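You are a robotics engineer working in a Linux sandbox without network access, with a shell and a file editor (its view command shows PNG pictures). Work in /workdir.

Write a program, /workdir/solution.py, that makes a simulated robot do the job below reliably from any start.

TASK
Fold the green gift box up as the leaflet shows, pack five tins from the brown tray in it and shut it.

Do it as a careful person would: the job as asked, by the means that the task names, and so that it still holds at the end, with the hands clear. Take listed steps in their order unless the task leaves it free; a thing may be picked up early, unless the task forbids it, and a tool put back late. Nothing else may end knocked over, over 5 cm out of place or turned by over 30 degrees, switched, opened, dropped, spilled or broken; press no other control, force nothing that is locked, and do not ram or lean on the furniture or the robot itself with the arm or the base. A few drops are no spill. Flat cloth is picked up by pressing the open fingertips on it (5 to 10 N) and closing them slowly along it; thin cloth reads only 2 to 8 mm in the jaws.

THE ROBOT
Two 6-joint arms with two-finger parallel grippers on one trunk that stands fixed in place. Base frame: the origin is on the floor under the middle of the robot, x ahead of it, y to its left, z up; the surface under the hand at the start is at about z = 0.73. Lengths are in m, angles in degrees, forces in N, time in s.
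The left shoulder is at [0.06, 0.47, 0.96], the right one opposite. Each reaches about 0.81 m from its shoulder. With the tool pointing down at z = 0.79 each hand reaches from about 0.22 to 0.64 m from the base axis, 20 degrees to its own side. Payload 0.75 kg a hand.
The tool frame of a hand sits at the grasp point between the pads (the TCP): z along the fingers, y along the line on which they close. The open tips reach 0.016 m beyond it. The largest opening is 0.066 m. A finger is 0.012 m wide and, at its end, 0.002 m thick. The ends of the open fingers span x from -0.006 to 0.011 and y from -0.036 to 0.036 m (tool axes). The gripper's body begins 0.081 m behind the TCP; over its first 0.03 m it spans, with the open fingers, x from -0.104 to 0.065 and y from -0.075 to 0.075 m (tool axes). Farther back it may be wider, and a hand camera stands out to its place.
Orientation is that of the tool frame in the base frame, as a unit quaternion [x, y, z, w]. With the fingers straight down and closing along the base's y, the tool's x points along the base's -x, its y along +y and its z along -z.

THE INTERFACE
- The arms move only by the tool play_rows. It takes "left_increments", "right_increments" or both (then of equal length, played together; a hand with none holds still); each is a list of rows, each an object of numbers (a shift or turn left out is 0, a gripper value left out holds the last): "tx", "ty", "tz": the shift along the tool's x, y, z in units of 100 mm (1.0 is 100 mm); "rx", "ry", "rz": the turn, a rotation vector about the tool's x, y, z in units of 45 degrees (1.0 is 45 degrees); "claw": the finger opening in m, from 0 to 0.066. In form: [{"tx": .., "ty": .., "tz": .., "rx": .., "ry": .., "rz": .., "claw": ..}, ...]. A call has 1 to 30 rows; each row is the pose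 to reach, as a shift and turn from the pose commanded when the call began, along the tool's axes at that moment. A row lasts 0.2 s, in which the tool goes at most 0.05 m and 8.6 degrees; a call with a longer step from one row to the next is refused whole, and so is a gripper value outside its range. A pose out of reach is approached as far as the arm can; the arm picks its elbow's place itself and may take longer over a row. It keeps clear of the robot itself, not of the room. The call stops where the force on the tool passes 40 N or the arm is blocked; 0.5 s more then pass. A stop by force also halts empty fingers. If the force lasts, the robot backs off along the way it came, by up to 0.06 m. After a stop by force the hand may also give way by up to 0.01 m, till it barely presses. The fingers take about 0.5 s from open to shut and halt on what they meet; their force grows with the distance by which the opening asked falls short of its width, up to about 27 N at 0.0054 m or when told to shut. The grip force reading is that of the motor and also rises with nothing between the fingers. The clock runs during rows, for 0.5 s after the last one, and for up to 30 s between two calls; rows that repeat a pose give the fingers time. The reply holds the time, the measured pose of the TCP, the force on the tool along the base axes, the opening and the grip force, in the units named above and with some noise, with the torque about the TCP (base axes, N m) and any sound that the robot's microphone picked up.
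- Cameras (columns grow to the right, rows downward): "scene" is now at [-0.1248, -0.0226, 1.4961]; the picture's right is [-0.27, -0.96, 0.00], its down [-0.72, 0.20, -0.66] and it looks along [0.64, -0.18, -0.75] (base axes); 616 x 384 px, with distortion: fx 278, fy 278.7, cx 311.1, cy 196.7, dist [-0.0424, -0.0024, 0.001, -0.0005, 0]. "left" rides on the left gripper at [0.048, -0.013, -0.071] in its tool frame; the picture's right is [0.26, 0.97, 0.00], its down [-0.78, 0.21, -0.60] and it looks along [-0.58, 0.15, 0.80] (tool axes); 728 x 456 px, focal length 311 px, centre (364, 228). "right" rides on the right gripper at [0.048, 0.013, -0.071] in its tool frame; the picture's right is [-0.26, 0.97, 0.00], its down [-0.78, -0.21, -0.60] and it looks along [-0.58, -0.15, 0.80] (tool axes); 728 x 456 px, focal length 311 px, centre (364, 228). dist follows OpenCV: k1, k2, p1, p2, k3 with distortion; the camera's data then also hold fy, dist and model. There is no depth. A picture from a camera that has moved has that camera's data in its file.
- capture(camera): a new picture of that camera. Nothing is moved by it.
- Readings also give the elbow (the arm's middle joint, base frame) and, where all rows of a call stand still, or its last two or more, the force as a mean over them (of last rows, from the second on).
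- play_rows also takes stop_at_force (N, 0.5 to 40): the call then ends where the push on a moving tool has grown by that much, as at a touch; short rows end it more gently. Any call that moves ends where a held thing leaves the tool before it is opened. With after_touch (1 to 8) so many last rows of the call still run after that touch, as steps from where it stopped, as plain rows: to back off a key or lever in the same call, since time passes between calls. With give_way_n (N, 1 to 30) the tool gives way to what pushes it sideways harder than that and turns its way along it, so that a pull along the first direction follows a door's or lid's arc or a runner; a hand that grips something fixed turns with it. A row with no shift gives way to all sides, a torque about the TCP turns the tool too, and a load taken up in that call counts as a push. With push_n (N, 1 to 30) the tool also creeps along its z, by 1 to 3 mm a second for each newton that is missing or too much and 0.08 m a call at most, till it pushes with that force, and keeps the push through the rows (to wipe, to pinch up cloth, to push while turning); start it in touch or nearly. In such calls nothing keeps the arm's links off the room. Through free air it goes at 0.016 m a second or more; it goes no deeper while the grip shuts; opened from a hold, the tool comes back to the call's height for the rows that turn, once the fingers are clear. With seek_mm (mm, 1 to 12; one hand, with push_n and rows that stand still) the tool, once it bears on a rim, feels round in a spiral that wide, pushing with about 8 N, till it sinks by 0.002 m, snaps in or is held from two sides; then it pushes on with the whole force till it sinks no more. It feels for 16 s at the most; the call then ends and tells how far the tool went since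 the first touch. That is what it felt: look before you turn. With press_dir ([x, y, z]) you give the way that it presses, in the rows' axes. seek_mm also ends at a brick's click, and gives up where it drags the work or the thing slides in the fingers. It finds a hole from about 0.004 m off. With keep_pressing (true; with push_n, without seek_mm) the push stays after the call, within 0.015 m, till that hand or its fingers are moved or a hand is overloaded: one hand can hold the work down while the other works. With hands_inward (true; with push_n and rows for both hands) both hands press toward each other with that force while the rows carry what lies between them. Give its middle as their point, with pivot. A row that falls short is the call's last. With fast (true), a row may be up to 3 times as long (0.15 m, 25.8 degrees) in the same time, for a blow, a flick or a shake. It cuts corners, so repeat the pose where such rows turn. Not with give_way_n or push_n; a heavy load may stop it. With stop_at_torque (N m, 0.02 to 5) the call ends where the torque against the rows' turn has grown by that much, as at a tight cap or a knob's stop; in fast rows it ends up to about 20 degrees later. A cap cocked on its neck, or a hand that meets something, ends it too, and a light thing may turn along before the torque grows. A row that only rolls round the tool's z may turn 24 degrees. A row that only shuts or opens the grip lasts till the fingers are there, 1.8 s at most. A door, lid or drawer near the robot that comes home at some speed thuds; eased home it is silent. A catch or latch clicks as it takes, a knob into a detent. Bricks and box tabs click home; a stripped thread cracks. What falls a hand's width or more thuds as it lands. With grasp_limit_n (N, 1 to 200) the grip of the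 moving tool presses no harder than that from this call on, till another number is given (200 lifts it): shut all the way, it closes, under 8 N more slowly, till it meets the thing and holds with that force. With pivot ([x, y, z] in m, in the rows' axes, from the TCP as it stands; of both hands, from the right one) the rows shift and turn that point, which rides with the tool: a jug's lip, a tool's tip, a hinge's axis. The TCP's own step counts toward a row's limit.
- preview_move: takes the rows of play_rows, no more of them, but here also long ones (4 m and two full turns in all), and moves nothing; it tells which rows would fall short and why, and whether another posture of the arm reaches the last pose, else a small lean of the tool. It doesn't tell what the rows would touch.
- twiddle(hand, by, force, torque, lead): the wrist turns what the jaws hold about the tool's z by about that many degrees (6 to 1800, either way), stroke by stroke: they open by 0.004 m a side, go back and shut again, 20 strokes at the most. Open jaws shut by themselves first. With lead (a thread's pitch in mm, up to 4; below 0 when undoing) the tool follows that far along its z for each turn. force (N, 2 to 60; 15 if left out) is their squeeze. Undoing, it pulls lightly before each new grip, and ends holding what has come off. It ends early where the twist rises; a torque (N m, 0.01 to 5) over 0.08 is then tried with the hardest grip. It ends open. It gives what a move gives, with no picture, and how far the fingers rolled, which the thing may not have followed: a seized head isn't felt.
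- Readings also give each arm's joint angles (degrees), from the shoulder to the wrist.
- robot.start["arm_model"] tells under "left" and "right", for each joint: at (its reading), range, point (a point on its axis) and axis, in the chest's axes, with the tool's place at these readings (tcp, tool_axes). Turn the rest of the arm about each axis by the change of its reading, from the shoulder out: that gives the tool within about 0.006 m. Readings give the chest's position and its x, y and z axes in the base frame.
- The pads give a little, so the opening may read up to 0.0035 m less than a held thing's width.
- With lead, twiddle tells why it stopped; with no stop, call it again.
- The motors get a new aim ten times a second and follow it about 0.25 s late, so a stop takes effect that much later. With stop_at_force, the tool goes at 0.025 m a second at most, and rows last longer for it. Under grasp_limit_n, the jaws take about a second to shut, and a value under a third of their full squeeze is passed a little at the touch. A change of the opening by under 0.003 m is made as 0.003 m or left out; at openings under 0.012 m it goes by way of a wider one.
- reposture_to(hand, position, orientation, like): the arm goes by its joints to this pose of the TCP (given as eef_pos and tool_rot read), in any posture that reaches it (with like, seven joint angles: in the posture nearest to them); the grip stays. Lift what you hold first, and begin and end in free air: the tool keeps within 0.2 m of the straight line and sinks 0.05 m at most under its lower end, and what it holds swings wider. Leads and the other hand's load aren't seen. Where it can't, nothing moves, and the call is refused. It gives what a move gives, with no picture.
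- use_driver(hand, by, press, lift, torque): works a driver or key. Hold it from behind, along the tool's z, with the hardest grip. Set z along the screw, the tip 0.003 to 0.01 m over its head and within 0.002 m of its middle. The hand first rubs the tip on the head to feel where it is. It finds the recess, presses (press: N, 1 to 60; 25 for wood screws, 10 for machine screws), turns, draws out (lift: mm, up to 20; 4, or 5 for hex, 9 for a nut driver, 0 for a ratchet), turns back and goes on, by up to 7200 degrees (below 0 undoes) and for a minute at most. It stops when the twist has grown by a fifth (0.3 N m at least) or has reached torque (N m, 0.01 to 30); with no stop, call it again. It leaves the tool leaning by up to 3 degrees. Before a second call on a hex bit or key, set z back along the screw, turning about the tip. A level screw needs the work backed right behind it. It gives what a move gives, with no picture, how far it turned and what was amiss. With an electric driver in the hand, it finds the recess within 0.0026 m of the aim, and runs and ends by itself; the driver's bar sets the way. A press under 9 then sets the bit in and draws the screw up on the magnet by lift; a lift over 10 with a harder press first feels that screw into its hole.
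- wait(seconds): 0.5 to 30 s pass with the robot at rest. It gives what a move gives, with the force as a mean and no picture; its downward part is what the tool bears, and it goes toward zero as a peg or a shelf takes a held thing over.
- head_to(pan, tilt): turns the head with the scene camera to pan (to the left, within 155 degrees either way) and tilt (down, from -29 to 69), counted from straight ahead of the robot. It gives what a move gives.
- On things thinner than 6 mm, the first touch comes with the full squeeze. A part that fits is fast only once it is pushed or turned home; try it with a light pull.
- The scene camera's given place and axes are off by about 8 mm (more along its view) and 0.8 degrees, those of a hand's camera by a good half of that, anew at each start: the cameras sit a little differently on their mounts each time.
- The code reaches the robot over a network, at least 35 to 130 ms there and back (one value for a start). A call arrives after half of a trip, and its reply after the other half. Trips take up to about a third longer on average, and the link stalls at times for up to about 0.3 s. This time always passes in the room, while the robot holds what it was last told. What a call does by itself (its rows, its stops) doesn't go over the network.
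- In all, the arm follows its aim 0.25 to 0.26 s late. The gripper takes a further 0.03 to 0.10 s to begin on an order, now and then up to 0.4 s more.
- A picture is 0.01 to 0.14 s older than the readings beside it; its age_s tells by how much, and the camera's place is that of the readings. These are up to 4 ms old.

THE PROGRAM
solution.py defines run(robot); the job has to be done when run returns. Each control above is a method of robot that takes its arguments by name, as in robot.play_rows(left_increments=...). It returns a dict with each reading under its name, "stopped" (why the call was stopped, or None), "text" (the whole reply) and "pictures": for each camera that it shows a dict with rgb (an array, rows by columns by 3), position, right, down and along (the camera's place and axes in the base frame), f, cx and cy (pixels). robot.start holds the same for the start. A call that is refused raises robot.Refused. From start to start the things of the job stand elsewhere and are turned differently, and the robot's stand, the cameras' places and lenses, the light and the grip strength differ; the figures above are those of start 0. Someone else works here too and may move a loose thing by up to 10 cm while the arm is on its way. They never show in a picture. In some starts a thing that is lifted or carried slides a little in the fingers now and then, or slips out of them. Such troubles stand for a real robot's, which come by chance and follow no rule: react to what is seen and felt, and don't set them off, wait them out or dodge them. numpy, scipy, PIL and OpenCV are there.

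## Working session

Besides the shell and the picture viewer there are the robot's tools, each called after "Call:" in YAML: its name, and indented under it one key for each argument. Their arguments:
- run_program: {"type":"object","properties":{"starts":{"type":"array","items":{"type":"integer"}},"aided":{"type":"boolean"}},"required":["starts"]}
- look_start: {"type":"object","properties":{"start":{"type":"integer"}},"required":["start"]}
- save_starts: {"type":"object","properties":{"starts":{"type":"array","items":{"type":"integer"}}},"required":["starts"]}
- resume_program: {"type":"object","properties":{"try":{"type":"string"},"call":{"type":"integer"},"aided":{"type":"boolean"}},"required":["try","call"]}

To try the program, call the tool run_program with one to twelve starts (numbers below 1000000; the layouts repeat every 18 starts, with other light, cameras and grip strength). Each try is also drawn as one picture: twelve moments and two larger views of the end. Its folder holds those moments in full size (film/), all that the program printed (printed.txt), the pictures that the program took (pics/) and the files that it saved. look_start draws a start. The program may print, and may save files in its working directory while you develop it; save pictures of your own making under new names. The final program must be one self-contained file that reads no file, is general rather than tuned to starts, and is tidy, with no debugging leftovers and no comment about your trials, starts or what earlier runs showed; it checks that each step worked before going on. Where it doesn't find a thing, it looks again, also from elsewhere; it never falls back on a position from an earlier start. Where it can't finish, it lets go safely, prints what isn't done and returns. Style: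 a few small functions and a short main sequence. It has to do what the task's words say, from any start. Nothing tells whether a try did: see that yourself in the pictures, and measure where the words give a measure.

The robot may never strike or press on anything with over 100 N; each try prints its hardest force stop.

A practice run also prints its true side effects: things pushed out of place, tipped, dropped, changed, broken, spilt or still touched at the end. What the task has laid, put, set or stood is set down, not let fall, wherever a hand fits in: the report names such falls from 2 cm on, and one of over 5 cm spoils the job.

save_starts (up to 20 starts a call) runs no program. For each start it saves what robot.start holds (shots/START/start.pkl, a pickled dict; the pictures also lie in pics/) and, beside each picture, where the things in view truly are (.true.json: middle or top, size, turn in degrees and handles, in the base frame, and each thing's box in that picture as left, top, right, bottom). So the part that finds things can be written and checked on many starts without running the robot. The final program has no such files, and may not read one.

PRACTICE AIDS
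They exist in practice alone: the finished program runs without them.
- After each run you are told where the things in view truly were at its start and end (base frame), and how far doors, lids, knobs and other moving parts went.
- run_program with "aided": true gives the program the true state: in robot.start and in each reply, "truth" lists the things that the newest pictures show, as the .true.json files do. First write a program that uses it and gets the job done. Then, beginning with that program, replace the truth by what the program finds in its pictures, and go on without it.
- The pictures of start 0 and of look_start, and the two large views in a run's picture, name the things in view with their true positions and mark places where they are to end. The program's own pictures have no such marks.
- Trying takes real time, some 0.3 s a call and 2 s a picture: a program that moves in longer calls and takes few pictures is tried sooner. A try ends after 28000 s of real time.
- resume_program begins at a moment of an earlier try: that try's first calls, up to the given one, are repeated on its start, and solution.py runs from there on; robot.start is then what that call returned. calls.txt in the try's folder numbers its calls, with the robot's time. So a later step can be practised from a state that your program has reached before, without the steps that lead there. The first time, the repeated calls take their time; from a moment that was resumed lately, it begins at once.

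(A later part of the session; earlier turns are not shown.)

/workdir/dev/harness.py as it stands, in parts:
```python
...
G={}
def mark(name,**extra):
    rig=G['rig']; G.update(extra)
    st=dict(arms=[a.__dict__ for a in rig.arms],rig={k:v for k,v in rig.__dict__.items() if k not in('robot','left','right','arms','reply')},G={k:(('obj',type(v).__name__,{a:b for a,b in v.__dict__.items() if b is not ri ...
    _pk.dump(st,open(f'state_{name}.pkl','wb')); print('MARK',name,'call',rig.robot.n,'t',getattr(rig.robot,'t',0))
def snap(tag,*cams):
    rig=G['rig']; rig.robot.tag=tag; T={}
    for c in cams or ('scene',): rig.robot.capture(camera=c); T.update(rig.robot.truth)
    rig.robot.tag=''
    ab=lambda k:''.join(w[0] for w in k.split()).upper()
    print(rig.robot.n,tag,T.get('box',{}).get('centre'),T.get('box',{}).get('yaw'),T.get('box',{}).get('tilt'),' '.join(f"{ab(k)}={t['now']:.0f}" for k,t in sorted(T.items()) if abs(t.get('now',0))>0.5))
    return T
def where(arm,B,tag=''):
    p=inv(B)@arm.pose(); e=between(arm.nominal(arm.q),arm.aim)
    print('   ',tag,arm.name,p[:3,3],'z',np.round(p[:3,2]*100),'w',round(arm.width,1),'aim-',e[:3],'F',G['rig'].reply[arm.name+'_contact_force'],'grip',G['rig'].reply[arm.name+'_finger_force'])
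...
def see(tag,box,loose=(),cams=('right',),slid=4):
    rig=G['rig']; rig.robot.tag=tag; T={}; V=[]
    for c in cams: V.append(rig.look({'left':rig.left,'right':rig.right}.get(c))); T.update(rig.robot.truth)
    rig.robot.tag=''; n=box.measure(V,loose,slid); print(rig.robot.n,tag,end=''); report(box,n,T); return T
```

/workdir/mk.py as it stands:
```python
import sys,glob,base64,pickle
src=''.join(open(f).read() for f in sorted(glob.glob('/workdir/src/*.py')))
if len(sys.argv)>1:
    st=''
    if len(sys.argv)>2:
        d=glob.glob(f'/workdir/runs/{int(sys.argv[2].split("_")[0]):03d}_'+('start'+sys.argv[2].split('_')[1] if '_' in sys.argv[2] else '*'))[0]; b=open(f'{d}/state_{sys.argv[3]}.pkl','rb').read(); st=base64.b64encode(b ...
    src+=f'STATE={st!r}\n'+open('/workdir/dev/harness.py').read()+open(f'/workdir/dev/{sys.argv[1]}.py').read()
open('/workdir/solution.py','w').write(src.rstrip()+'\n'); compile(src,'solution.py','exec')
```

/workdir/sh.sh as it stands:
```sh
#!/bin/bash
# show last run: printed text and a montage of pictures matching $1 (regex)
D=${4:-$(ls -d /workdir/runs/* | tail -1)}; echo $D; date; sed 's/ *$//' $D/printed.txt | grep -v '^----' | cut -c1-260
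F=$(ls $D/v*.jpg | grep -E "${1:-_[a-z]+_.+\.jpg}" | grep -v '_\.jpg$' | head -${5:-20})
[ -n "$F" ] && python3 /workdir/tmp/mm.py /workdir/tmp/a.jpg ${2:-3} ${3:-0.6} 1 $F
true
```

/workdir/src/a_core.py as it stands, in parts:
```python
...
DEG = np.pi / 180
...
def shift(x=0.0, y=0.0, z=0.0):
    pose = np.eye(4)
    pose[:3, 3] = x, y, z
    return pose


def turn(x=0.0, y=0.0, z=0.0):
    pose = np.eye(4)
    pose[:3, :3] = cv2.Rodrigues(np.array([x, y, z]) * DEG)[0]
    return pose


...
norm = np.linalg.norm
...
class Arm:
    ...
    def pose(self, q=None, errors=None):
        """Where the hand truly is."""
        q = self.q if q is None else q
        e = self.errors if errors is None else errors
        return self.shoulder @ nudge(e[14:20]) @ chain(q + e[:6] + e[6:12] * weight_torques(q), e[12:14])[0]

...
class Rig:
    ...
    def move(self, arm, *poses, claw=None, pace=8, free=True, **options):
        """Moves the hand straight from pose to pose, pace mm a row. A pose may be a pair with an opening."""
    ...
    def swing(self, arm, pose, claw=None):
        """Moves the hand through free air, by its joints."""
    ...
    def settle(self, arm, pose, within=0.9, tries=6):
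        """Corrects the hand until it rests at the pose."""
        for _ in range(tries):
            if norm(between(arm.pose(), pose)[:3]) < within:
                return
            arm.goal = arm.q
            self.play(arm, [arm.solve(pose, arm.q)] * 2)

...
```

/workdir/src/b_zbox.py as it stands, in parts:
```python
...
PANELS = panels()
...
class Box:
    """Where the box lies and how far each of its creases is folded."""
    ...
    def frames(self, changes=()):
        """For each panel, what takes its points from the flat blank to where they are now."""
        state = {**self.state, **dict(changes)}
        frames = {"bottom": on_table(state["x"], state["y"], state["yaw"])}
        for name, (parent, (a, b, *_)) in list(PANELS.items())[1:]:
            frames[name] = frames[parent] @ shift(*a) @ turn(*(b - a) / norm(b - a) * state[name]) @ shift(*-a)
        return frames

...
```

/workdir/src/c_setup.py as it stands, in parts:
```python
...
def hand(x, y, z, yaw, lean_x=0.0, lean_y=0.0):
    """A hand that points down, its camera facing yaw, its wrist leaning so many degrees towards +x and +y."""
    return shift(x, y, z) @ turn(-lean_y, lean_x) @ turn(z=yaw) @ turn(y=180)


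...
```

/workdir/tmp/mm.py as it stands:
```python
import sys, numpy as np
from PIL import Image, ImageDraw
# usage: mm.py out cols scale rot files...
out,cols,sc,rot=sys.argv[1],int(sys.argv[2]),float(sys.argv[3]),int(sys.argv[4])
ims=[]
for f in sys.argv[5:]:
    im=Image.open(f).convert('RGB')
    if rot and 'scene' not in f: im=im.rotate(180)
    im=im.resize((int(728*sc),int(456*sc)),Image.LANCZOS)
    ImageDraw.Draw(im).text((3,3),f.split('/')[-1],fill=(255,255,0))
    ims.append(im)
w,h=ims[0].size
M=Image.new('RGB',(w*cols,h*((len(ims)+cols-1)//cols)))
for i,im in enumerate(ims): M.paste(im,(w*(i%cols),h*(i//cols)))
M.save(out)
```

View /workdir/start0/pics/000_scene.png

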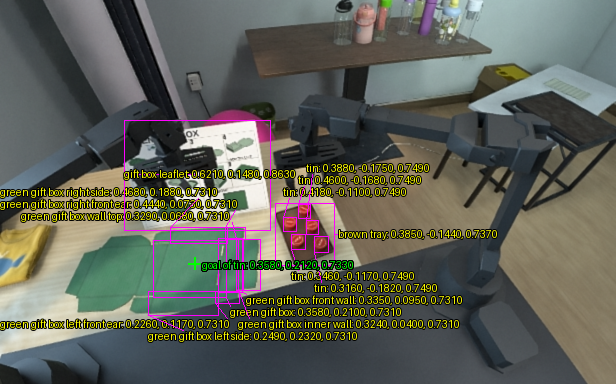

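```bash
cd /workdir && python3 -c "
import json
for c in ('scene','left','right'):
    d=json.load(open(f'shots/15/pics/000_{c}.true.json'))
    for t in d['things']: print(c,json.dumps(t))
    print({k:v for k,v in d.items() if k!='things'})
" | cut -c1-420; ls runs/005_start15 tmp; ./sh.sh '_right_' 3 0.6 runs/005_start15
```

```text
scene {"name": "green gift box", "centre": [0.392, 0.157, 0.731], "size": [0.173, 0.183, 0.003], "yaw": -4.0, "tilt": 0, "foot_top_z": [0.73, 0.733], "box": [191, 158, 252, 214]}
scene {"name": "tin", "centre": [0.371, -0.242, 0.749], "size": [0.042, 0.042, 0.025], "yaw": 58.0, "tilt": 0, "foot_top_z": [0.736, 0.761], "box": [337, 151, 349, 166]}
scene {"name": "green gift box inside", "top": [0.392, 0.159, 0.733], "size": [0.146, 0.146], "yaw": -4.0}
scene {"name": "tin", "centre": [0.374, -0.171, 0.749], "size": [0.042, 0.042, 0.025], "yaw": 83.0, "tilt": 0, "foot_top_z": [0.736, 0.761], "box": [315, 156, 328, 170]}
scene {"name": "tin", "centre": [0.435, -0.209, 0.749], "size": [0.042, 0.042, 0.025], "yaw": 33.0, "tilt": 0, "foot_top_z": [0.736, 0.761], "box": [321, 138, 334, 153]}
scene {"name": "tin", "centre": [0.311, -0.203, 0.749], "size": [0.042, 0.042, 0.025], "yaw": 108.0, "tilt": 0, "foot_top_z": [0.736, 0.761], "box": [330, 168, 344, 184]}
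scene {"name": "tin", "centre": [0.432, -0.281, 0.749], "size": [0.042, 0.042, 0.025], "yaw": 8.0, "tilt": 0, "foot_top_z": [0.736, 0.761], "box": [342, 135, 355, 149]}
scene {"name": "brown tray", "centre": [0.388, -0.216, 0.737], "size": [0.135, 0.21, 0.014], "yaw": 58.0, "tilt": 0, "foot_top_z": [0.73, 0.744], "box": [305, 130, 360, 189]}
scene {"name": "green gift box front wall", "centre": [0.383, 0.041, 0.731], "moves": "turns", "axis": [-1.0, 0.07, 0.0], "pivot": [0.385, 0.066, 0.731], "now": -0.0, "shut_open": [90.0, 0.0], "box": [247, 156, 268, 203]}
scene {"name": "green gift box wall top", "centre": [0.381, 0.012, 0.731], "moves": "turns", "axis": [-1.0, 0.07, 0.0], "pivot": [0.382, 0.016, 0.731], "now": -0.0, "shut_open": [90.0, 0.0], "box": [262, 156, 270, 199]}
scene {"name": "green gift box left front ear", "centre": [0.272, 0.048, 0.731], "handles": [[0.281, 0.025, 0.731]], "moves": "turns", "axis": [-1.0, 0.07, 0.0], "pivot": [0.273, 0.077, 0.731], "now": -0.0, "shut_open": [90.0, 0.0], "box": [250, 200, 272, 218]}
scene {"name": "green gift box inner wall", "centre": [0.379, -0.015, 0.731], "handles": [[0.378, -0.032, 0.731]], "moves": "turns", "axis": [-1.0, 0.07, 0.0], "pivot": [0.381, 0.009, 0.731], "now": 0.0, "shut_open": [90.0, 0.0], "box": [264, 154, 286, 199]}
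scene {"name": "green gift box left side", "centre": [0.28, 0.165, 0.731], "moves": "turns", "axis": [0.07, 1.0, 0.0], "pivot": [0.305, 0.163, 0.731], "now": 0.0, "shut_open": [90.0, 0.0], "box": [191, 203, 252, 229]}
scene {"name": "green gift box right front ear", "centre": [0.495, 0.032, 0.731], "handles": [[0.489, 0.01, 0.731]], "moves": "turns", "axis": [-1.0, 0.07, 0.0], "pivot": [0.497, 0.061, 0.731], "now": -0.0, "shut_open": [90.0, 0.0], "box": [245, 146, 264, 157]}
scene {"name": "green gift box right side", "centre": [0.503, 0.149, 0.731], "moves": "turns", "axis": [-0.07, -1.0, 0.0], "pivot": [0.478, 0.151, 0.731], "now": 0.0, "shut_open": [90.0, 0.0], "box": [193, 147, 246, 167]}
scene {"name": "green gift box back wall", "centre": [0.4, 0.274, 0.731], "moves": "turns", "axis": [1.0, -0.07, 0.0], "pivot": [0.398, 0.249, 0.731], "now": -0.0, "shut_open": [90.0, 0.0], "box": [174, 168, 192, 217]}
{'time_s': 0.0}
left {"name": "green gift box", "centre": [0.392, 0.157, 0.731], "size": [0.173, 0.183, 0.003], "yaw": -4.0, "tilt": 0, "foot_top_z": [0.73, 0.733], "box": [325, 24, 528, 219]}
left {"name": "tin", "centre": [0.371, -0.242, 0.749], "size": [0.042, 0.042, 0.025], "yaw": 58.0, "tilt": 0, "foot_top_z": [0.736, 0.761], "box": [0, 0, 57, 16]}
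left {"name": "green gift box inside", "top": [0.392, 0.159, 0.733], "size": [0.146, 0.146], "yaw": -4.0}
left {"name": "tin", "centre": [0.374, -0.171, 0.749], "size": [0.042, 0.042, 0.025], "yaw": 83.0, "tilt": 0, "foot_top_z": [0.736, 0.761], "box": [75, 0, 140, 48]}
left {"name": "tin", "centre": [0.435, -0.209, 0.749], "size": [0.042, 0.042, 0.025], "yaw": 33.0, "tilt": 0, "foot_top_z": [0.736, 0.761], "box": [42, 51, 105, 99]}
left {"name": "tin", "centre": [0.311, -0.203, 0.749], "size": [0.042, 0.042, 0.025], "yaw": 108.0, "tilt": 0, "foot_top_z": [0.736, 0.761]}
left {"name": "tin", "centre": [0.432, -0.281, 0.749], "size": [0.042, 0.042, 0.025], "yaw": 8.0, "tilt": 0, "foot_top_z": [0.736, 0.761], "box": [0, 24, 28, 72]}
left {"name": "brown tray", "centre": [0.388, -0.216, 0.737], "size": [0.135, 0.21, 0.014], "yaw": 58.0, "tilt": 0, "foot_top_z": [0.73, 0.744], "box": [0, 0, 187, 138]}
left {"name": "green gift box front wall", "centre": [0.383, 0.041, 0.731], "moves": "turns", "axis": [-1.0, 0.07, 0.0], "pivot": [0.385, 0.066, 0.731], "now": -0.0, "shut_open": [90.0, 0.0], "box": [285, 0, 378, 174]}
left {"name": "green gift box wall top", "centre": [0.381, 0.012, 0.731], "moves": "turns", "axis": [-1.0, 0.07, 0.0], "pivot": [0.382, 0.016, 0.731], "now": -0.0, "shut_open": [90.0, 0.0], "box": [282, 2, 329, 158]}
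left {"name": "green gift box left front ear", "centre": [0.272, 0.048, 0.731], "handles": [[0.281, 0.025, 0.731]], "moves": "turns", "axis": [-1.0, 0.07, 0.0], "pivot": [0.273, 0.077, 0.731], "now": -0.0, "shut_open": [90.0, 0.0], "box": [338, 0, 391, 23]}
left {"name": "green gift box inner wall", "centre": [0.379, -0.015, 0.731], "handles": [[0.378, -0.032, 0.731]], "moves": "turns", "axis": [-1.0, 0.07, 0.0], "pivot": [0.381, 0.009, 0.731], "now": 0.0, "shut_open": [90.0, 0.0], "box": [243, 0, 323, 156]}
left {"name": "green gift box left side", "centre": [0.28, 0.165, 0.731], "moves": "turns", "axis": [0.07, 1.0, 0.0], "pivot": [0.305, 0.163, 0.731], "now": 0.0, "shut_open": [90.0, 0.0], "box": [381, 0, 557, 97]}
left {"name": "green gift box right front ear", "centre": [0.495, 0.032, 0.731], "handles": [[0.489, 0.01, 0.731]], "moves": "turns", "axis": [-1.0, 0.07, 0.0], "pivot": [0.497, 0.061, 0.731], "now": -0.0, "shut_open": [90.0, 0.0], "box": [274, 160, 326, 205]}
left {"name": "green gift box right side", "centre": [0.503, 0.149, 0.731], "moves": "turns", "axis": [-0.07, -1.0, 0.0], "pivot": [0.478, 0.151, 0.731], "now": 0.0, "shut_open": [90.0, 0.0], "box": [315, 175, 446, 244]}
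left {"name": "green gift box back wall", "centre": [0.4, 0.274, 0.731], "moves": "turns", "axis": [1.0, -0.07, 0.0], "pivot": [0.398, 0.249, 0.731], "now": -0.0, "shut_open": [90.0, 0.0], "box": [448, 99, 563, 221]}
{'time_s': 0.0}
right {"name": "green gift box", "centre": [0.392, 0.157, 0.731], "size": [0.173, 0.183, 0.003], "yaw": -4.0, "tilt": 0, "foot_top_z": [0.73, 0.733], "box": [640, 0, 728, 116]}
right {"name": "tin", "centre": [0.371, -0.242, 0.749], "size": [0.042, 0.042, 0.025], "yaw": 58.0, "tilt": 0, "foot_top_z": [0.736, 0.761], "box": [327, 78, 371, 127]}
right {"name": "green gift box inside", "top": [0.392, 0.159, 0.733], "size": [0.146, 0.146], "yaw": -4.0}
right {"name": "tin", "centre": [0.374, -0.171, 0.749], "size": [0.042, 0.042, 0.025], "yaw": 83.0, "tilt": 0, "foot_top_z": [0.736, 0.761], "box": [398, 60, 445, 111]}
right {"name": "tin", "centre": [0.435, -0.209, 0.749], "size": [0.042, 0.042, 0.025], "yaw": 33.0, "tilt": 0, "foot_top_z": [0.736, 0.761], "box": [375, 131, 415, 175]}
right {"name": "tin", "centre": [0.311, -0.203, 0.749], "size": [0.042, 0.042, 0.025], "yaw": 108.0, "tilt": 0, "foot_top_z": [0.736, 0.761], "box": [348, 0, 397, 49]}
right {"name": "tin", "centre": [0.432, -0.281, 0.749], "size": [0.042, 0.042, 0.025], "yaw": 8.0, "tilt": 0, "foot_top_z": [0.736, 0.761], "box": [312, 145, 350, 188]}
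right {"name": "brown tray", "centre": [0.388, -0.216, 0.737], "size": [0.135, 0.21, 0.014], "yaw": 58.0, "tilt": 0, "foot_top_z": [0.73, 0.744], "box": [297, 0, 483, 208]}
right {"name": "green gift box front wall", "centre": [0.383, 0.041, 0.731], "moves": "turns", "axis": [-1.0, 0.07, 0.0], "pivot": [0.385, 0.066, 0.731], "now": -0.0, "shut_open": [90.0, 0.0], "box": [590, 0, 676, 126]}
right {"name": "green gift box wall top", "centre": [0.381, 0.012, 0.731], "moves": "turns", "axis": [-1.0, 0.07, 0.0], "pivot": [0.382, 0.016, 0.731], "now": -0.0, "shut_open": [90.0, 0.0], "box": [586, 0, 621, 124]}
right {"name": "green gift box left front ear", "centre": [0.272, 0.048, 0.731], "handles": [[0.281, 0.025, 0.731]], "moves": "turns", "axis": [-1.0, 0.07, 0.0], "pivot": [0.273, 0.077, 0.731], "now": -0.0, "shut_open": [90.0, 0.0]}
right {"name": "green gift box inner wall", "centre": [0.379, -0.015, 0.731], "handles": [[0.378, -0.032, 0.731]], "moves": "turns", "axis": [-1.0, 0.07, 0.0], "pivot": [0.381, 0.009, 0.731], "now": 0.0, "shut_open": [90.0, 0.0], "box": [540, 0, 613, 129]}
right {"name": "green gift box left side", "centre": [0.28, 0.165, 0.731], "moves": "turns", "axis": [0.07, 1.0, 0.0], "pivot": [0.305, 0.163, 0.731], "now": 0.0, "shut_open": [90.0, 0.0]}
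right {"name": "green gift box right front ear", "centre": [0.495, 0.032, 0.731], "handles": [[0.489, 0.01, 0.731]], "moves": "turns", "axis": [-1.0, 0.07, 0.0], "pivot": [0.497, 0.061, 0.731], "now": -0.0, "shut_open": [90.0, 0.0], "box": [582, 118, 642, 140]}
right {"name": "green gift box right side", "centre": [0.503, 0.149, 0.731], "moves": "turns", "axis": [-0.07, -1.0, 0.0], "pivot": [0.478, 0.151, 0.731], "now": 0.0, "shut_open": [90.0, 0.0], "box": [636, 100, 728, 143]}
right {"name": "green gift box back wall", "centre": [0.4, 0.274, 0.731], "moves": "turns", "axis": [1.0, -0.07, 0.0], "pivot": [0.398, 0.249, 0.731], "now": -0.0, "shut_open": [90.0, 0.0]}
{'time_s': 0.0}
runs/005_start15:
calls.txt
film
film.png
pics
pics.pkl
printed.txt
solution.py
state_cal.pkl
v0004_scene_.jpg
v0007_right_.jpg
v0010_right_.jpg
v0013_right_.jpg
v0016_right_.jpg
v0019_right_.jpg
v0022_right_.jpg
v0025_right_.jpg
v0028_right_.jpg
v0031_right_.jpg
v0035_left_.jpg
v0038_left_.jpg
v0041_left_.jpg
v0044_left_.jpg
v0047_left_.jpg
v0050_left_.jpg
v0053_left_.jpg
v0056_left_.jpg
v0059_left_.jpg
v0074_right_down.jpg
v0075_left_down.jpg
v0077_right_sq.jpg
v0078_left_sq.jpg
v0080_right_r10.jpg
v0082_right_r22.jpg
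v0084_right_r38.jpg
v0086_right_open.jpg
v0087_left_open.jpg
v0089_right_later.jpg

tmp:
a.jpg
a.png
b.jpg
ba.py
cal.pkl
cal2.py
em.py
f.py
f.txt
fg.py
fg2.py
geo.py
id.py
id2.py
m0.png
m1.png
m2.png
mm.py
mont.py
mounts.pkl
r.py
t1.py
top.py
runs/005_start15
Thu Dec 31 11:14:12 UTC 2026
[387.9 155.6  -3.5]
[112, 182, 240, 244, 282, 299, 261, 190, 173, 200] [ 0.1  0.9  0.5  0.8 -0.5 -0.2  0.   0.3 -0.1  0.4  1.2  0.  -0.6 -0.4  0.3 -0.7 -0.1  1.2 -1.4  0.1  0.3 -0.4 -1.4  0.6  0.3  0.2]
[[2.0, 0.0, 14.0, 0.0], [8.0, -11.0, 4.0, 9.0], [27.0, 7.0, 5.0, 4.0], [17.0, -23.0, 19.0, 1.0], [-19.0, -44.0, 24.0, -0.0], [-14.0, 0.0, 20.0, 0.0]]
[112, 221, 179, 229, 132, 136, 148, 156, 135, 222] [ 0.5  0.4  0.3 -0.6 -0.1 -0.9  0.  -0.4  0.   0.4  0.2  0.  -0.5 -0.7 -0.6 -0.5 -0.  -0.3 -0.6  0.5  1.  -0.2 -0.1  0.3  0.4 -0.6]
[[-12.0, 0.0, 14.0, 0.0], [18.0, -5.0, 12.0, 11.0], [-3.0, -6.0, 17.0, 9.0], [68.0, 2.0, 20.0, -3.0], [10.0, 43.0, 25.0, 1.0], [-51.0, 0.0, 16.0, 0.0]]
MARK cal call 61 t 94.8
     left [-19.7  -2.2   7.2] z [   4.    0. -100.] w 66.0 aim- [-3.8  5.8 -4.5] F [0.7, -2.4, 3.9] grip 0.1
     left [-21.    0.5   8.2] z [   4.    0. -100.] w 66.0 aim- [-0.2  1.  -3.5] F [-4.9, 6.8, 3.3] grip 0.0
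    p0 left [-20.1   0.6   1.7] z [   4.    0. -100.] w 66.0 aim- [-0.8 -0.5 -3.1] F [-3.0, 5.3, 3.8] grip 0.1
    p3 left [-19.2  -0.5   1.4] z [   4.   -0. -100.] w 66.0 aim- [-2.8 -0.1 -5.9] F [-2.5, 4.8, 10.2] grip 0.1
    p6 left [-19.1  -0.8   1.4] z [   5.   -0. -100.] w 66.0 aim- [-3.7  1.4 -9.4] F [-6.2, 9.7, 21.7] grip 0.0
    p9 left [-19.   -0.8   1.3] z [   4.   -0. -100.] w 66.0 aim- [ -3.4   0.8 -12.1] F [-8.0, 13.8, 24.8] grip 0.1
75 down [0.392, 0.157, 0.731] -4.0 0
     left [-17.8  -1.8   1.3] z [   5.   -0. -100.] w 61.4 aim- [ -1.2   2.3 -11.7] F [-11.2, 14.0, 23.8] grip 6.5
78 sq [0.392, 0.156, 0.731] -4.0 0
     left [-16.7  -3.2   7.8] z [-16.  -1. -99.] w 57.2 aim- [ -3.5   5.1 -12.2] F [-7.8, 9.0, 21.4] grip 5.0
80 r10 [0.394, 0.156, 0.731] -3.0 0 LS=14
     left [-14.9  -3.2  13.6] z [-36.  -1. -93.] w 56.2 aim- [ -4.7   5.2 -13.1] F [-7.6, 8.5, 22.1] grip 10.5
82 r22 [0.394, 0.156, 0.731] -3.0 0 LS=28
     left [-10.6  -3.5  18.5] z [-60.  -2. -80.] w 48.5 aim- [ -6.1   5.8 -12.9] F [-2.9, 3.7, 19.5] grip 0.1
84 r38 [0.396, 0.156, 0.731] -3.0 0 LS=8
     left [-15.2  -3.5  22.1] z [-61.  -2. -79.] w 60.2 aim- [ -9.8   8.4 -15.4] F [8.5, -5.7, 17.9] grip 0.0
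87 open [0.396, 0.156, 0.731] -3.0 0 LS=8
89 later [0.396, 0.156, 0.731] -3.0 0 LS=8
```

View /workdir/tmp/a.jpg

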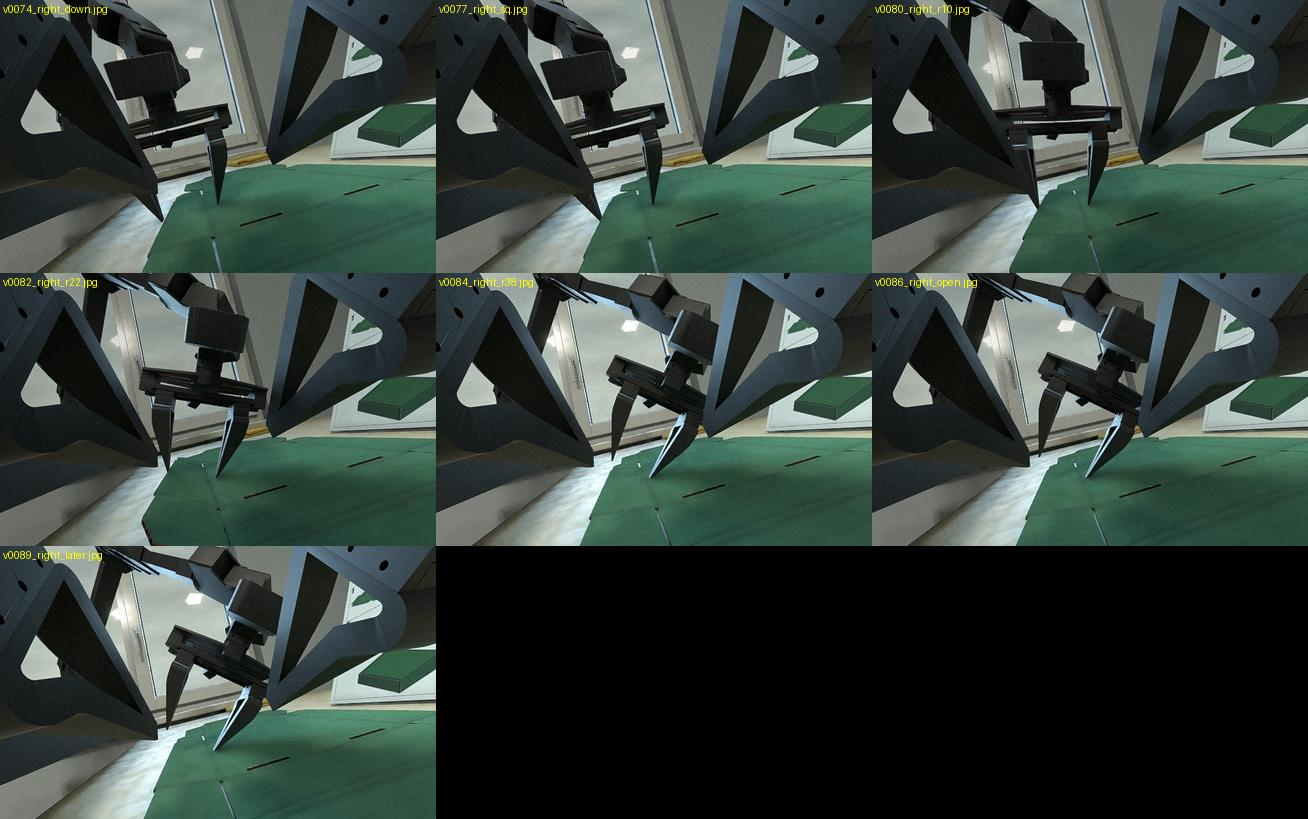

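```bash
cd /workdir && cat runs/006_start15/printed.txt | grep -v '^---' | cut -c1-200 | head -30; ./sh.sh '_right_' 2 1 runs/007_start15; cat runs/007_start15/calls.txt | tail -12 | cut -c1-250
```

```text
     left [-22.8  -0.5   1.4] z [   5.   -0. -100.] w 66.0 aim- [-4.9  3.7 -7.7] F [1.4, -0.1, 13.3] grip 0.1
    -2.5,50 left [-24.2  -1.2   1.6] z [   5.   -0. -100.] w 52.7 aim- [-2.6  4.1 -7.8] F [-5.2, 7.5, 12.6] grip 7.9
    15,50 left [-22.1  -3.1   9.4] z [-25.  -0. -97.] w 49.6 aim- [ 0.6  3.1 -5.7] F [-7.0, 6.6, 9.4] grip 0.0
    35,47 left [-16.3  -3.9  17.1] z [-56.  -0. -83.] w 46.2 aim- [-1.9  4.6 -6.3] F [-5.5, 5.7, 8.5] grip 0.1
75 r35_47 [0.393, 0.155, 0.731] -4.0 0 LS=1
    35,60 left [-20.3  -4.3  21. ] z [-56.  -1. -83.] w 60.0 aim- [-0.4  2.2  2.5] F [8.8, -8.5, -3.3] grip 0.0
77 r35_60 [0.395, 0.155, 0.731] -4.0 0 LS=1
    -2.5,60 left [-26.6  -2.9   1.5] z [   5.   -0. -100.] w 60.1 aim- [-1.2  0.6  2.9] F [4.9, -7.5, -6.4] grip 0.1
    -2.5,46 left [-21.7  -4.9   1.8] z [   5.   -0. -100.] w 46.0 aim- [ 0.7  3.5 -5.5] F [-7.5, 7.1, 8.2] grip 0.0
80 r-2.5_46 [0.397, 0.154, 0.731] -3.0 0 
    35,46 left [-15.5  -6.5  16.9] z [-56.  -1. -83.] w 45.7 aim- [-1.2  7.1 -7. ] F [-4.5, 3.1, 8.2] grip 0.0
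82 r35_46 [0.398, 0.153, 0.731] -3.0 0 
    35,56 left [-18.1  -5.   19.4] z [-56.  -1. -83.] w 56.2 aim- [0.  3.7 2.9] F [6.0, -4.9, -4.7] grip 0.1
84 r35_56 [0.399, 0.154, 0.731] -3.0 0 
    -2.5,56 left [-22.5  -3.9   1.4] z [   5.   -0. -100.] w 56.2 aim- [-3.2  1.7  3.1] F [5.9, -8.5, -5.1] grip 0.0
    -2.5,34 left [-18.1  -4.7   2. ] z [   5.   -0. -100.] w 34.3 aim- [ 2.2  4.6 -5.5] F [-6.1, 7.0, 7.9] grip 0.1
87 r-2.5_34 [0.406, 0.153, 0.731] -2.0 0 
    0,24 left [-14.7  -5.4   2.6] z [   0.   -0. -100.] w 24.0 aim- [ 3.9  5.2 -5.4] F [-7.5, 5.1, 7.8] grip 0.2
89 r0_24 [0.414, 0.153, 0.731] -2.0 0 
    0,14 left [-11.2  -5.6   2.8] z [   0.   -0. -100.] w 14.6 aim- [ 5.4  5.2 -5.6] F [-9.0, 6.6, 7.2] grip 1.3
91 r0_14 [0.42, 0.153, 0.732] -1.0 0 
    0,6 left [-4.1 -5.5  2.8] z [   0.   -0. -100.] w 5.9 aim- [ 4.3  5.2 -5.6] F [-5.3, 3.4, 10.2] grip 1.0
93 r0_6 [0.429, 0.154, 0.731] -1.0 0 
MARK up call 93 t 129.8
96 rel [0.429, 0.154, 0.732] -1.0 0 
     left [ 0.1 -1.1 26.6] z [   0.   -0. -100.] w 5.3 aim- [-2.7  5.7 -5.4] F [0.4, -1.3, 2.4] grip 0.0
99 b90 [0.429, 0.154, 0.732] -1.0 0 
101 rel90 [0.429, 0.154, 0.732] -1.0 0 
     left [10.1 -0.4 24.1] z [-34.   0. -94.] w 5.6 aim- [-0.3  0.5 -2.2] F [-7.4, 7.0, 2.2] grip 0.1
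104 b110 [0.429, 0.154, 0.732] -1.0 0 
runs/007_start15
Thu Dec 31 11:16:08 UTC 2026
     left [-18.   -3.    1.4] z [   4.   -0. -100.] w 66.0 aim- [-0.9  2.3 -7.4] F [-4.6, 5.1, 15.6] grip 0.1
    -2.5,58 left [-17.8  -3.4   1.4] z [   5.   -0. -100.] w 60.1 aim- [-0.9  3.3 -7.9] F [-6.5, 7.3, 16.2] grip 5.8
    12,58 left [-16.2  -3.4   8.9] z [-19.  -1. -98.] w 57.6 aim- [-2.   3.6 -7.5] F [-5.6, 6.2, 10.5] grip 0.1
71 r12_58      est [388.5 153.9  -3.2]  376
60 93.0 s play_rows
61 94.8 s play_rows
62 96.4 s play_rows
63 100.8 s play_rows
64 102.8 s play_rows
65 103.7 s play_rows
66 104.7 s play_rows
67 105.7 s play_rows
68 107.1 s play_rows
69 108.3 s play_rows
70 109.7 s play_rows
71 109.8 s capture
```

View /workdir/runs/005_start15/v0078_left_sq.jpg

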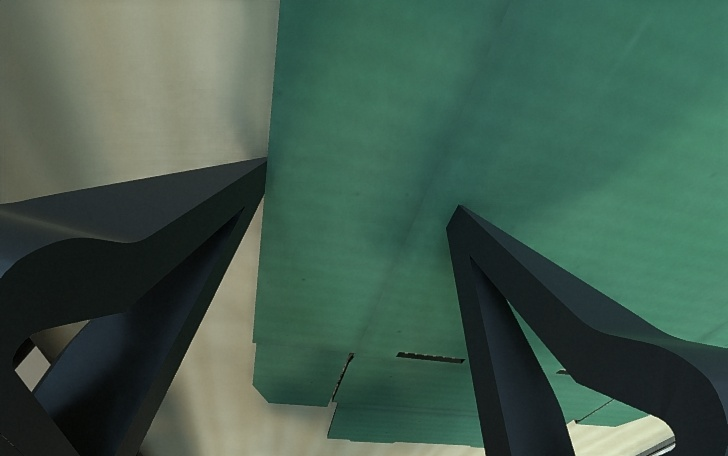

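```bash
cd /workdir && cat > dev/x3.py <<'E'
def experiment(rig):
    box=G['box']=Box(G['place']); L,R=rig.arms
    Hf=lambda:box.pose()@shift(-86.5,0,0)
    rig.move(R,box.pose()@hand(-95,-140,80,90,0,-52))
    def pinch(a,phi,w,press=8):
        return Hf()@shift(a,0,3-press)@turn(y=phi)@shift(-w/2)@turn(z=-90)@turn(y=180)
    lo={'near side':(0,130)}
    def go(a,phi,w,c,pic,press=8,**o):
        rig.move(L,(pinch(a,phi,w,press),c),pace=5,free=False,**o); where(L,Hf(),f'{phi},{c}')
        if pic: return see(f'r{phi}_{c}',box,lo).get('left side',{}).get('now')
    rig.swing(L,pinch(12,-2,66,-60)); rig.move(L,pinch(12,-2,66,-6)); rig.settle(L,pinch(12,-2,66,-6))
    go(12,-1.8,66,66,0)
    rig.move(L,pinch(12,-1.8,61),claw=0,free=False,grasp_limit_n=10); where(L,Hf(),'sq')
    rig.move(L,pinch(12,-1.8,61),claw=0,free=False); where(L,Hf(),'sq')
    for phi in (8,20,30,40):
        if go(12,phi,L.width-0.5,0,1)<4: return
    rig.move(L,pinch(12,40,64),claw=64,free=False,grasp_limit_n=200); see('open',box,lo)
    go(12,0,64,64,0,-3); go(5,0,64,64,0,-3); go(5,0,64,64,1,5)
    mark('half')
E
python3 mk.py x3 5 cal
```

```text
resume 005_start15 61
```

Call:
resume_program:
  try: "005_start15"
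  call: 61
  aided: true

```text
start 15: the program ran to its end; ended at 115 s after 16 calls; force stops 0; side effects: none; picture: runs/008_start15/film.png
truly, at the start (base frame, m): green gift box middle [0.392, 0.157, 0.731], turned -4.0 degrees; tin middle [0.371, -0.242, 0.749], turned 58.0 degrees; green gift box inside top [0.392, 0.159, 0.733], turned -4.0 degrees; tin middle [0.374, -0.171, 0.749], turned 83.0 degrees; tin middle [0.435, -0.209, 0.749], turned 33.0 degrees; tin middle [0.311, -0.203, 0.749], turned 108.0 degrees; tin middle [0.432, -0.281, 0.749], turned 8.0 degrees; brown tray middle [0.388, -0.216, 0.737], turned 58.0 degrees; green gift box front wall middle [0.383, 0.041, 0.731], turned to -0.0 degrees (shut 90.0, open 0.0); green gift box wall top middle [0.381, 0.012, 0.731], turned to -0.0 degrees (shut 90.0, open 0.0); green gift box left front ear middle [0.272, 0.048, 0.731], turned to -0.0 degrees (shut 90.0, open 0.0); green gift box inner wall middle [0.379, -0.015, 0.731], turned to 0.0 degrees (shut 90.0, open 0.0); green gift box left side middle [0.28, 0.165, 0.731], turned to 0.0 degrees (shut 90.0, open 0.0); green gift box right front ear middle [0.495, 0.032, 0.731], turned to -0.0 degrees (shut 90.0, open 0.0); green gift box right side middle [0.503, 0.149, 0.731], turned to 0.0 degrees (shut 90.0, open 0.0); green gift box back wall middle [0.4, 0.274, 0.731], turned to -0.0 degrees (shut 90.0, open 0.0)
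truly, at the end (base frame, m): green gift box middle [0.394, 0.154, 0.731], turned -4.0 degrees; tin middle [0.371, -0.242, 0.749], turned 58.0 degrees; green gift box inside top [0.394, 0.155, 0.733], turned -4.0 degrees; tin middle [0.374, -0.171, 0.749], turned 83.0 degrees; tin middle [0.311, -0.203, 0.749], turned 108.0 degrees; green gift box left side middle [0.283, 0.161, 0.732], turned to 1.4 degrees (shut 90.0, open 0.0); green gift box left front ear middle [0.276, 0.043, 0.732], turned to 0.0 degrees (shut 90.0, open 0.0); green gift box left back ear middle [0.29, 0.277, 0.732], turned to 0.0 degrees (shut 90.0, open 0.0); green gift box wall top middle [0.385, 0.009, 0.732], turned to 0.0 degrees (shut 90.0, open 0.0); green gift box inner wall middle [0.384, -0.019, 0.732], turned to -0.0 degrees (shut 90.0, open 0.0); green gift box front wall middle [0.387, 0.037, 0.732], turned to 0.1 degrees (shut 90.0, open 0.0); green gift box back wall middle [0.401, 0.27, 0.732], turned to 0.0 degrees (shut 90.0, open 0.0); green gift box right side middle [0.506, 0.147, 0.732], turned to 0.0 degrees (shut 90.0, open 0.0); green gift box right front ear middle [0.498, 0.03, 0.732], turned to 0.0 degrees (shut 90.0, open 0.0); green gift box left lid wing middle [0.307, 0.391, 0.732], turned to 0.0 degrees (shut 90.0, open 0.0); green gift box right back ear middle [0.513, 0.263, 0.732], turned to 0.0 degrees (shut 90.0, open 0.0)
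truly, parts that move: green gift box front wall turns from 90 (shut) to 0 (open) degrees: -0 at the start, -0 to 0.1 on the way, 0.1 at the end; green gift box wall top turns from 90 (shut) to 0 (open) degrees: -0 at the start, -0 to -0 on the way, 0 at the end; green gift box left front ear turns from 90 (shut) to 0 (open) degrees: -0 at the start, -0 to -0 on the way, 0 at the end; green gift box inner wall turns from 90 (shut) to 0 (open) degrees: 0 at the start, 0 to 0 on the way, -0 at the end; green gift box left side turns from 90 (shut) to 0 (open) degrees: 0 at the start, 0 to 12.6 on the way, 1.4 at the end; green gift box right front ear turns from 90 (shut) to 0 (open) degrees: -0 at the start, -0 to -0 on the way, 0 at the end; green gift box right side turns from 90 (shut) to 0 (open) degrees: 0 at the start, 0 to 0 on the way, 0 at the end; green gift box back wall turns from 90 (shut) to 0 (open) degrees: -0 at the start, -0 to -0 on the way, 0 at the end
    -1.8,66 left [-18.5  -2.3   1.6] z [   4.   -1. -100.] w 65.0 aim- [ -1.7   1.6 -10.8] F [-8.2, 10.7, 23.4] grip 0.1
    sq left [-16.3  -2.7   1.9] z [   3.   -1. -100.] w 61.3 aim- [ -2.3   3.3 -11. ] F [-10.7, 12.8, 23.1] grip 8.0
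    sq left [-16.2  -2.8   1.9] z [   3.   -0. -100.] w 61.3 aim- [ -2.3   3.4 -11. ] F [-10.1, 12.6, 22.3] grip 8.2
    8,0 left [-15.3  -3.3   7.1] z [-13.  -0. -99.] w 60.7 aim- [ -2.9   3.7 -11. ] F [-8.9, 12.6, 22.7] grip 7.9
75 r8_0      est [389.6 152.2  -3. ] near side=13/13(54) 338
    20,0 left [-10.   -0.7  10.9] z [-33.  -1. -94.] w 45.0 aim- [-6.3  1.3 -8.9] F [-4.7, 7.0, 12.9] grip 0.1
77 r20_0      est [389.3 151.2  -2.9] near side=-1/1(59) 311
----------------------------------------------------------------------------------------------------------------------------------------------------------------------------------------------------------------------------------------------------------------------------------------------------------------------------------------------------------------------------------------------------------------------------------------------------------------------------------------------------------------------------------------------------------------------------------------------------------------------------------------------------------------------------------------------------------------------------------------------------------------------------------------------------------------------------------------------------------------------------------------------------------------------------------------------------------------------------------------------------------------------------------------------------------------------------------------------------------------------------------------------------------------------------------------------------------------------------------------------------------------------------------------------------------------------------------------------------------------------------------------------------------------------------------------------------------------------------------------------------------------------------------------------------------------------------------------------------------------------------------------------------------------
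```

```bash
cd /workdir && tail -12 runs/008_start15/calls.txt; sed -n 72,90p runs/005_start15/calls.txt; ls runs/008_start15 runs/008_start15/film
```

```text
66 104.7 s play_rows
67 105.7 s play_rows
68 106.6 s play_rows
69 107.6 s play_rows
70 108.6 s play_rows
71 109.8 s play_rows
72 110.5 s play_rows
73 111.3 s play_rows
74 113.0 s play_rows
75 113.1 s capture
76 115.3 s play_rows
77 115.3 s capture
72 110.4 s play_rows
73 111.6 s play_rows
74 111.6 s capture
75 111.7 s capture
76 112.9 s play_rows
77 112.9 s capture
78 113.0 s capture
79 114.2 s play_rows
80 114.2 s capture
81 115.5 s play_rows
82 115.6 s capture
83 116.8 s play_rows
84 116.8 s capture
85 117.8 s play_rows
86 117.9 s capture
87 117.9 s capture
88 123.5 s wait
89 123.5 s capture
runs/008_start15:
calls.txt
film
film.png
pics
pics.pkl
printed.txt
solution.py
v0075_right_r8_0.jpg
v0077_right_r20_0.jpg

runs/008_start15/film:
00_93s.png
01_93s.png
02_101s.png
03_101s.png
04_101s.png
05_107s.png
06_107s.png
07_113s.png
08_113s.png
09_113s.png
10_115s.png
11_115s.png
```

View /workdir/runs/008_start15/v0075_right_r8_0.jpg

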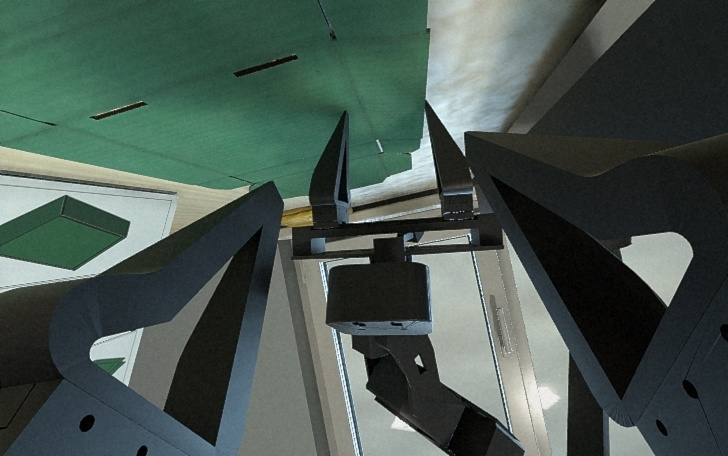

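```bash
cd /workdir && python3 -c "
import cv2,numpy as np
ims=[]
for f,(x,y) in (('runs/008_start15/v0075_right_r8_0.jpg',(426,103)),('runs/005_start15/v0080_right_r10.jpg',(452,110)),('runs/005_start15/v0082_right_r22.jpg',(449,127))):
    a=cv2.imread(f)[y-30:y+30,x-30:x+30][::-1,::-1]; ims.append(cv2.resize(a,None,fx=7,fy=7,interpolation=cv2.INTER_CUBIC))
cv2.imwrite('tmp/a.jpg',np.hstack(ims))"
```

```text
(no output)
```

View /workdir/tmp/a.jpg

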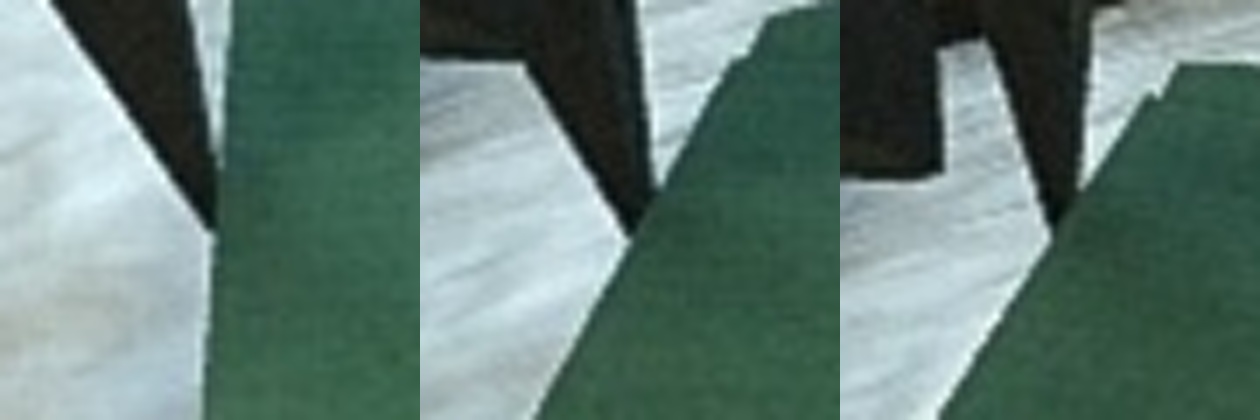

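```bash
cd /workdir && cat > dev/x3.py <<'E'
def crease(box,name,along=0.0):
    parent,c=PANELS[name]; a,b=c[:2]; y=(b-a)/norm(b-a)
    F=shift(*((a+b)/2+y*along)); F[:3,:3]=np.c_[np.cross(y,[0,0,1]),y,[0,0,1]]
    return box.frames()[parent]@F
def experiment(rig):
    box=G['box']=Box(G['place']); L,R=rig.arms
    rig.move(R,box.pose()@hand(-60,-200,120,90,0,-52))
    for name,al,W,a,lean,over,end,press,pace,yaw in (('near side',0,49.5,11,-2.3,3.5,35,8,5,-90),('near wing',-15,41.2,18,-2.3,3.5,35,8,5,-90),('flap',0,41.2,18,-2.3,5,35,10,8,90),
            ('far wing',15,41.2,18,-2.3,5,35,10,3,90),('far side',0,49.5,11,-2.3,6,35,12,8,90),('lining',0,54.5,6,-2.3,4,30,8,8,-90)):
        def pinch(a,phi,w,press):
            return crease(box,name,al)@shift(a,0,1.5-press)@turn(y=phi)@shift(-w/2)@turn(z=yaw)@turn(y=180)
        try:
            a0=a+(66-a-W)/2
            rig.swing(L,pinch(a0,lean,66,-70),claw=66); see('pre',box,(),('left',))
            rig.move(L,pinch(a0,lean,66,-6)); rig.settle(L,pinch(a0,lean,66,-6))
            rig.move(L,pinch(a0,lean,66,press),pace=4,free=False); H=crease(box,name,al); where(L,H,name)
            rig.move(L,pinch(a,lean,a+W,press),claw=a+W-over,free=False); where(L,H,'sq')
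            a=L.width-W
            wd=lambda phi:a*np.cos(phi*DEG)+np.sqrt(W*W-(a*np.sin(phi*DEG)+1.5)**2)
            rig.move(L,*[(pinch(a,phi,wd(phi),press),wd(phi)-over) for phi in np.linspace(lean,end,4)[1:]],pace=pace,free=False); where(L,H,'rolled')
            snap('rolled','left')
            for i in range(3): r=rig.robot.wait(seconds=1); print('      ',r['left_width'],r['left_finger_force'])
            rig.move(L,pinch(a,end,64,press),claw=64,free=False); snap('open','left')
            rig.move(L,pinch(a,10,66,-20),pinch(a,0,66,-70),claw=66,free=False)
        except Failed as e: print(name,e)
    snap('end','right','scene'); mark('half')
E
python3 mk.py x3 5 cal
```

```text
resume 005_start15 61
```

Call:
resume_program:
  try: "005_start15"
  call: 61
  aided: true

```text
start 15: the program ran to its end; ended at 176 s after 56 calls; force stops 3, the hardest at 40 N; side effects: none; picture: runs/009_start15/film.png
truly, at the start (base frame, m): green gift box middle [0.392, 0.157, 0.731], turned -4.0 degrees; tin middle [0.371, -0.242, 0.749], turned 58.0 degrees; green gift box inside top [0.392, 0.159, 0.733], turned -4.0 degrees; tin middle [0.374, -0.171, 0.749], turned 83.0 degrees; tin middle [0.435, -0.209, 0.749], turned 33.0 degrees; tin middle [0.311, -0.203, 0.749], turned 108.0 degrees; tin middle [0.432, -0.281, 0.749], turned 8.0 degrees; brown tray middle [0.388, -0.216, 0.737], turned 58.0 degrees; green gift box front wall middle [0.383, 0.041, 0.731], turned to -0.0 degrees (shut 90.0, open 0.0); green gift box wall top middle [0.381, 0.012, 0.731], turned to -0.0 degrees (shut 90.0, open 0.0); green gift box left front ear middle [0.272, 0.048, 0.731], turned to -0.0 degrees (shut 90.0, open 0.0); green gift box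 inner wall middle [0.379, -0.015, 0.731], turned to 0.0 degrees (shut 90.0, open 0.0); green gift box left side middle [0.28, 0.165, 0.731], turned to 0.0 degrees (shut 90.0, open 0.0); green gift box right front ear middle [0.495, 0.032, 0.731], turned to -0.0 degrees (shut 90.0, open 0.0); green gift box right side middle [0.503, 0.149, 0.731], turned to 0.0 degrees (shut 90.0, open 0.0); green gift box back wall middle [0.4, 0.274, 0.731], turned to -0.0 degrees (shut 90.0, open 0.0)
truly, at the end (base frame, m): green gift box middle [0.426, 0.151, 0.732], turned -6.0 degrees; tin middle [0.371, -0.242, 0.749], turned 58.0 degrees; green gift box inside top [0.426, 0.153, 0.733], turned -6.0 degrees; tin middle [0.435, -0.209, 0.749], turned 33.0 degrees; tin middle [0.311, -0.203, 0.749], turned 108.0 degrees; tin middle [0.432, -0.281, 0.749], turned 8.0 degrees; green gift box inner wall middle [0.407, -0.021, 0.732], turned to 0.0 degrees (shut 90.0, open 0.0); green gift box wall top middle [0.41, 0.007, 0.732], turned to 0.0 degrees (shut 90.0, open 0.0); green gift box front wall middle [0.413, 0.035, 0.732], turned to 0.0 degrees (shut 90.0, open 0.0); green gift box left front ear middle [0.304, 0.046, 0.741], turned to 0.0 degrees (shut 90.0, open 0.0); green gift box right front ear middle [0.524, 0.023, 0.732], turned to 0.0 degrees (shut 90.0, open 0.0); green gift box left side middle [0.316, 0.163, 0.741], turned to 21.5 degrees (shut 90.0, open 0.0); green gift box right side middle [0.537, 0.139, 0.732], turned to 0.1 degrees (shut 90.0, open 0.0); brown tray middle [0.388, -0.216, 0.737], turned 58.0 degrees; gift box leaflet middle [0.689, -0.005, 0.863], turned -88.0 degrees; green gift box back wall middle [0.438, 0.267, 0.732], turned to -0.0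 degrees (shut 90.0, open 0.0)
truly, parts that move: green gift box front wall turns from 90 (shut) to 0 (open) degrees: -0 at the start, -0 to -0 on the way, 0 at the end; green gift box wall top turns from 90 (shut) to 0 (open) degrees: -0 at the start, -0 to -0 on the way, 0 at the end; green gift box left front ear turns from 90 (shut) to 0 (open) degrees: -0 at the start, -0 to -0 on the way, 0 at the end; green gift box inner wall turns from 90 (shut) to 0 (open) degrees: 0 at the start, 0 to 0 on the way, 0 at the end; green gift box left side turns from 90 (shut) to 0 (open) degrees: 0 at the start, 0 to 44.6 on the way, 21.5 at the end; green gift box right front ear turns from 90 (shut) to 0 (open) degrees: -0 at the start, -0 to -0 on the way, 0 at the end; green gift box right side turns from 90 (shut) to 0 (open) degrees: 0 at the start, 0 to 0.1 on the way, 0.1 at the end; green gift box back wall turns from 90 (shut) to 0 (open) degrees: -0 at the start, -0.1 to -0 on the way, -0 at the end
 -1.0, 4.9] grip 0.1
104 rolled [0.403, 0.155, 0.732] -5.0 0 
       0.048 0.1
       0.0479 0.1
       0.0478 0.1
109 open [0.402, 0.155, 0.732] -5.0 0 
   !! 110 left hand out of reach, approached as far as the arm can: row 2 (row 2: the arm can't take that pose from this posture; short by 0.005 m and 6.0 degrees)
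   !! 111 left hand out of reach, approached as far as the arm can: row 1 (row 1: the arm can't take that pose from this posture; short by 0.006 m and 6.0 degrees)
112 pre      est [397.2 154.   -4. ]  178
far side the left arm was stopped: stopped in row 6 (left hand): the force on the tool passed its limit at 40 N (the readings are from after the stop); the commanded pose is now the measured one
115 pre      est [422.7 149.7  -5.6] near side=0/22(0) 154
lining the left hand cannot reach [406. -22. 738.]
117 end [0.426, 0.151, 0.732] -6.0 0 LS=22
MARK half call 117 t 176.1
----------------------------------------------------------------------------------------------------------------------------------------------------------------------------------------------------------------------------------------------------------------------------------------------------------------------------------------------------------------------------------------------------------------------------------------------------------------------------------------------------------------------------------------------------------------------------------------------------------------------------------------------------------------------------------------------------------------------------------------------------------------------------------------------------------------------------------------------------------------------------------------------------------------------------------------------------------------------------------------------------------------------------------------------------------------------------------------------------------------------------------------------------------------------------------------------------------------------------------------------------------------------------------------------------------------------------------------------------------------------------------------------------------------------------------------------------------------------------------------------------------------------------------------------------------------------------------------------------------------------------------------------------------------
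```

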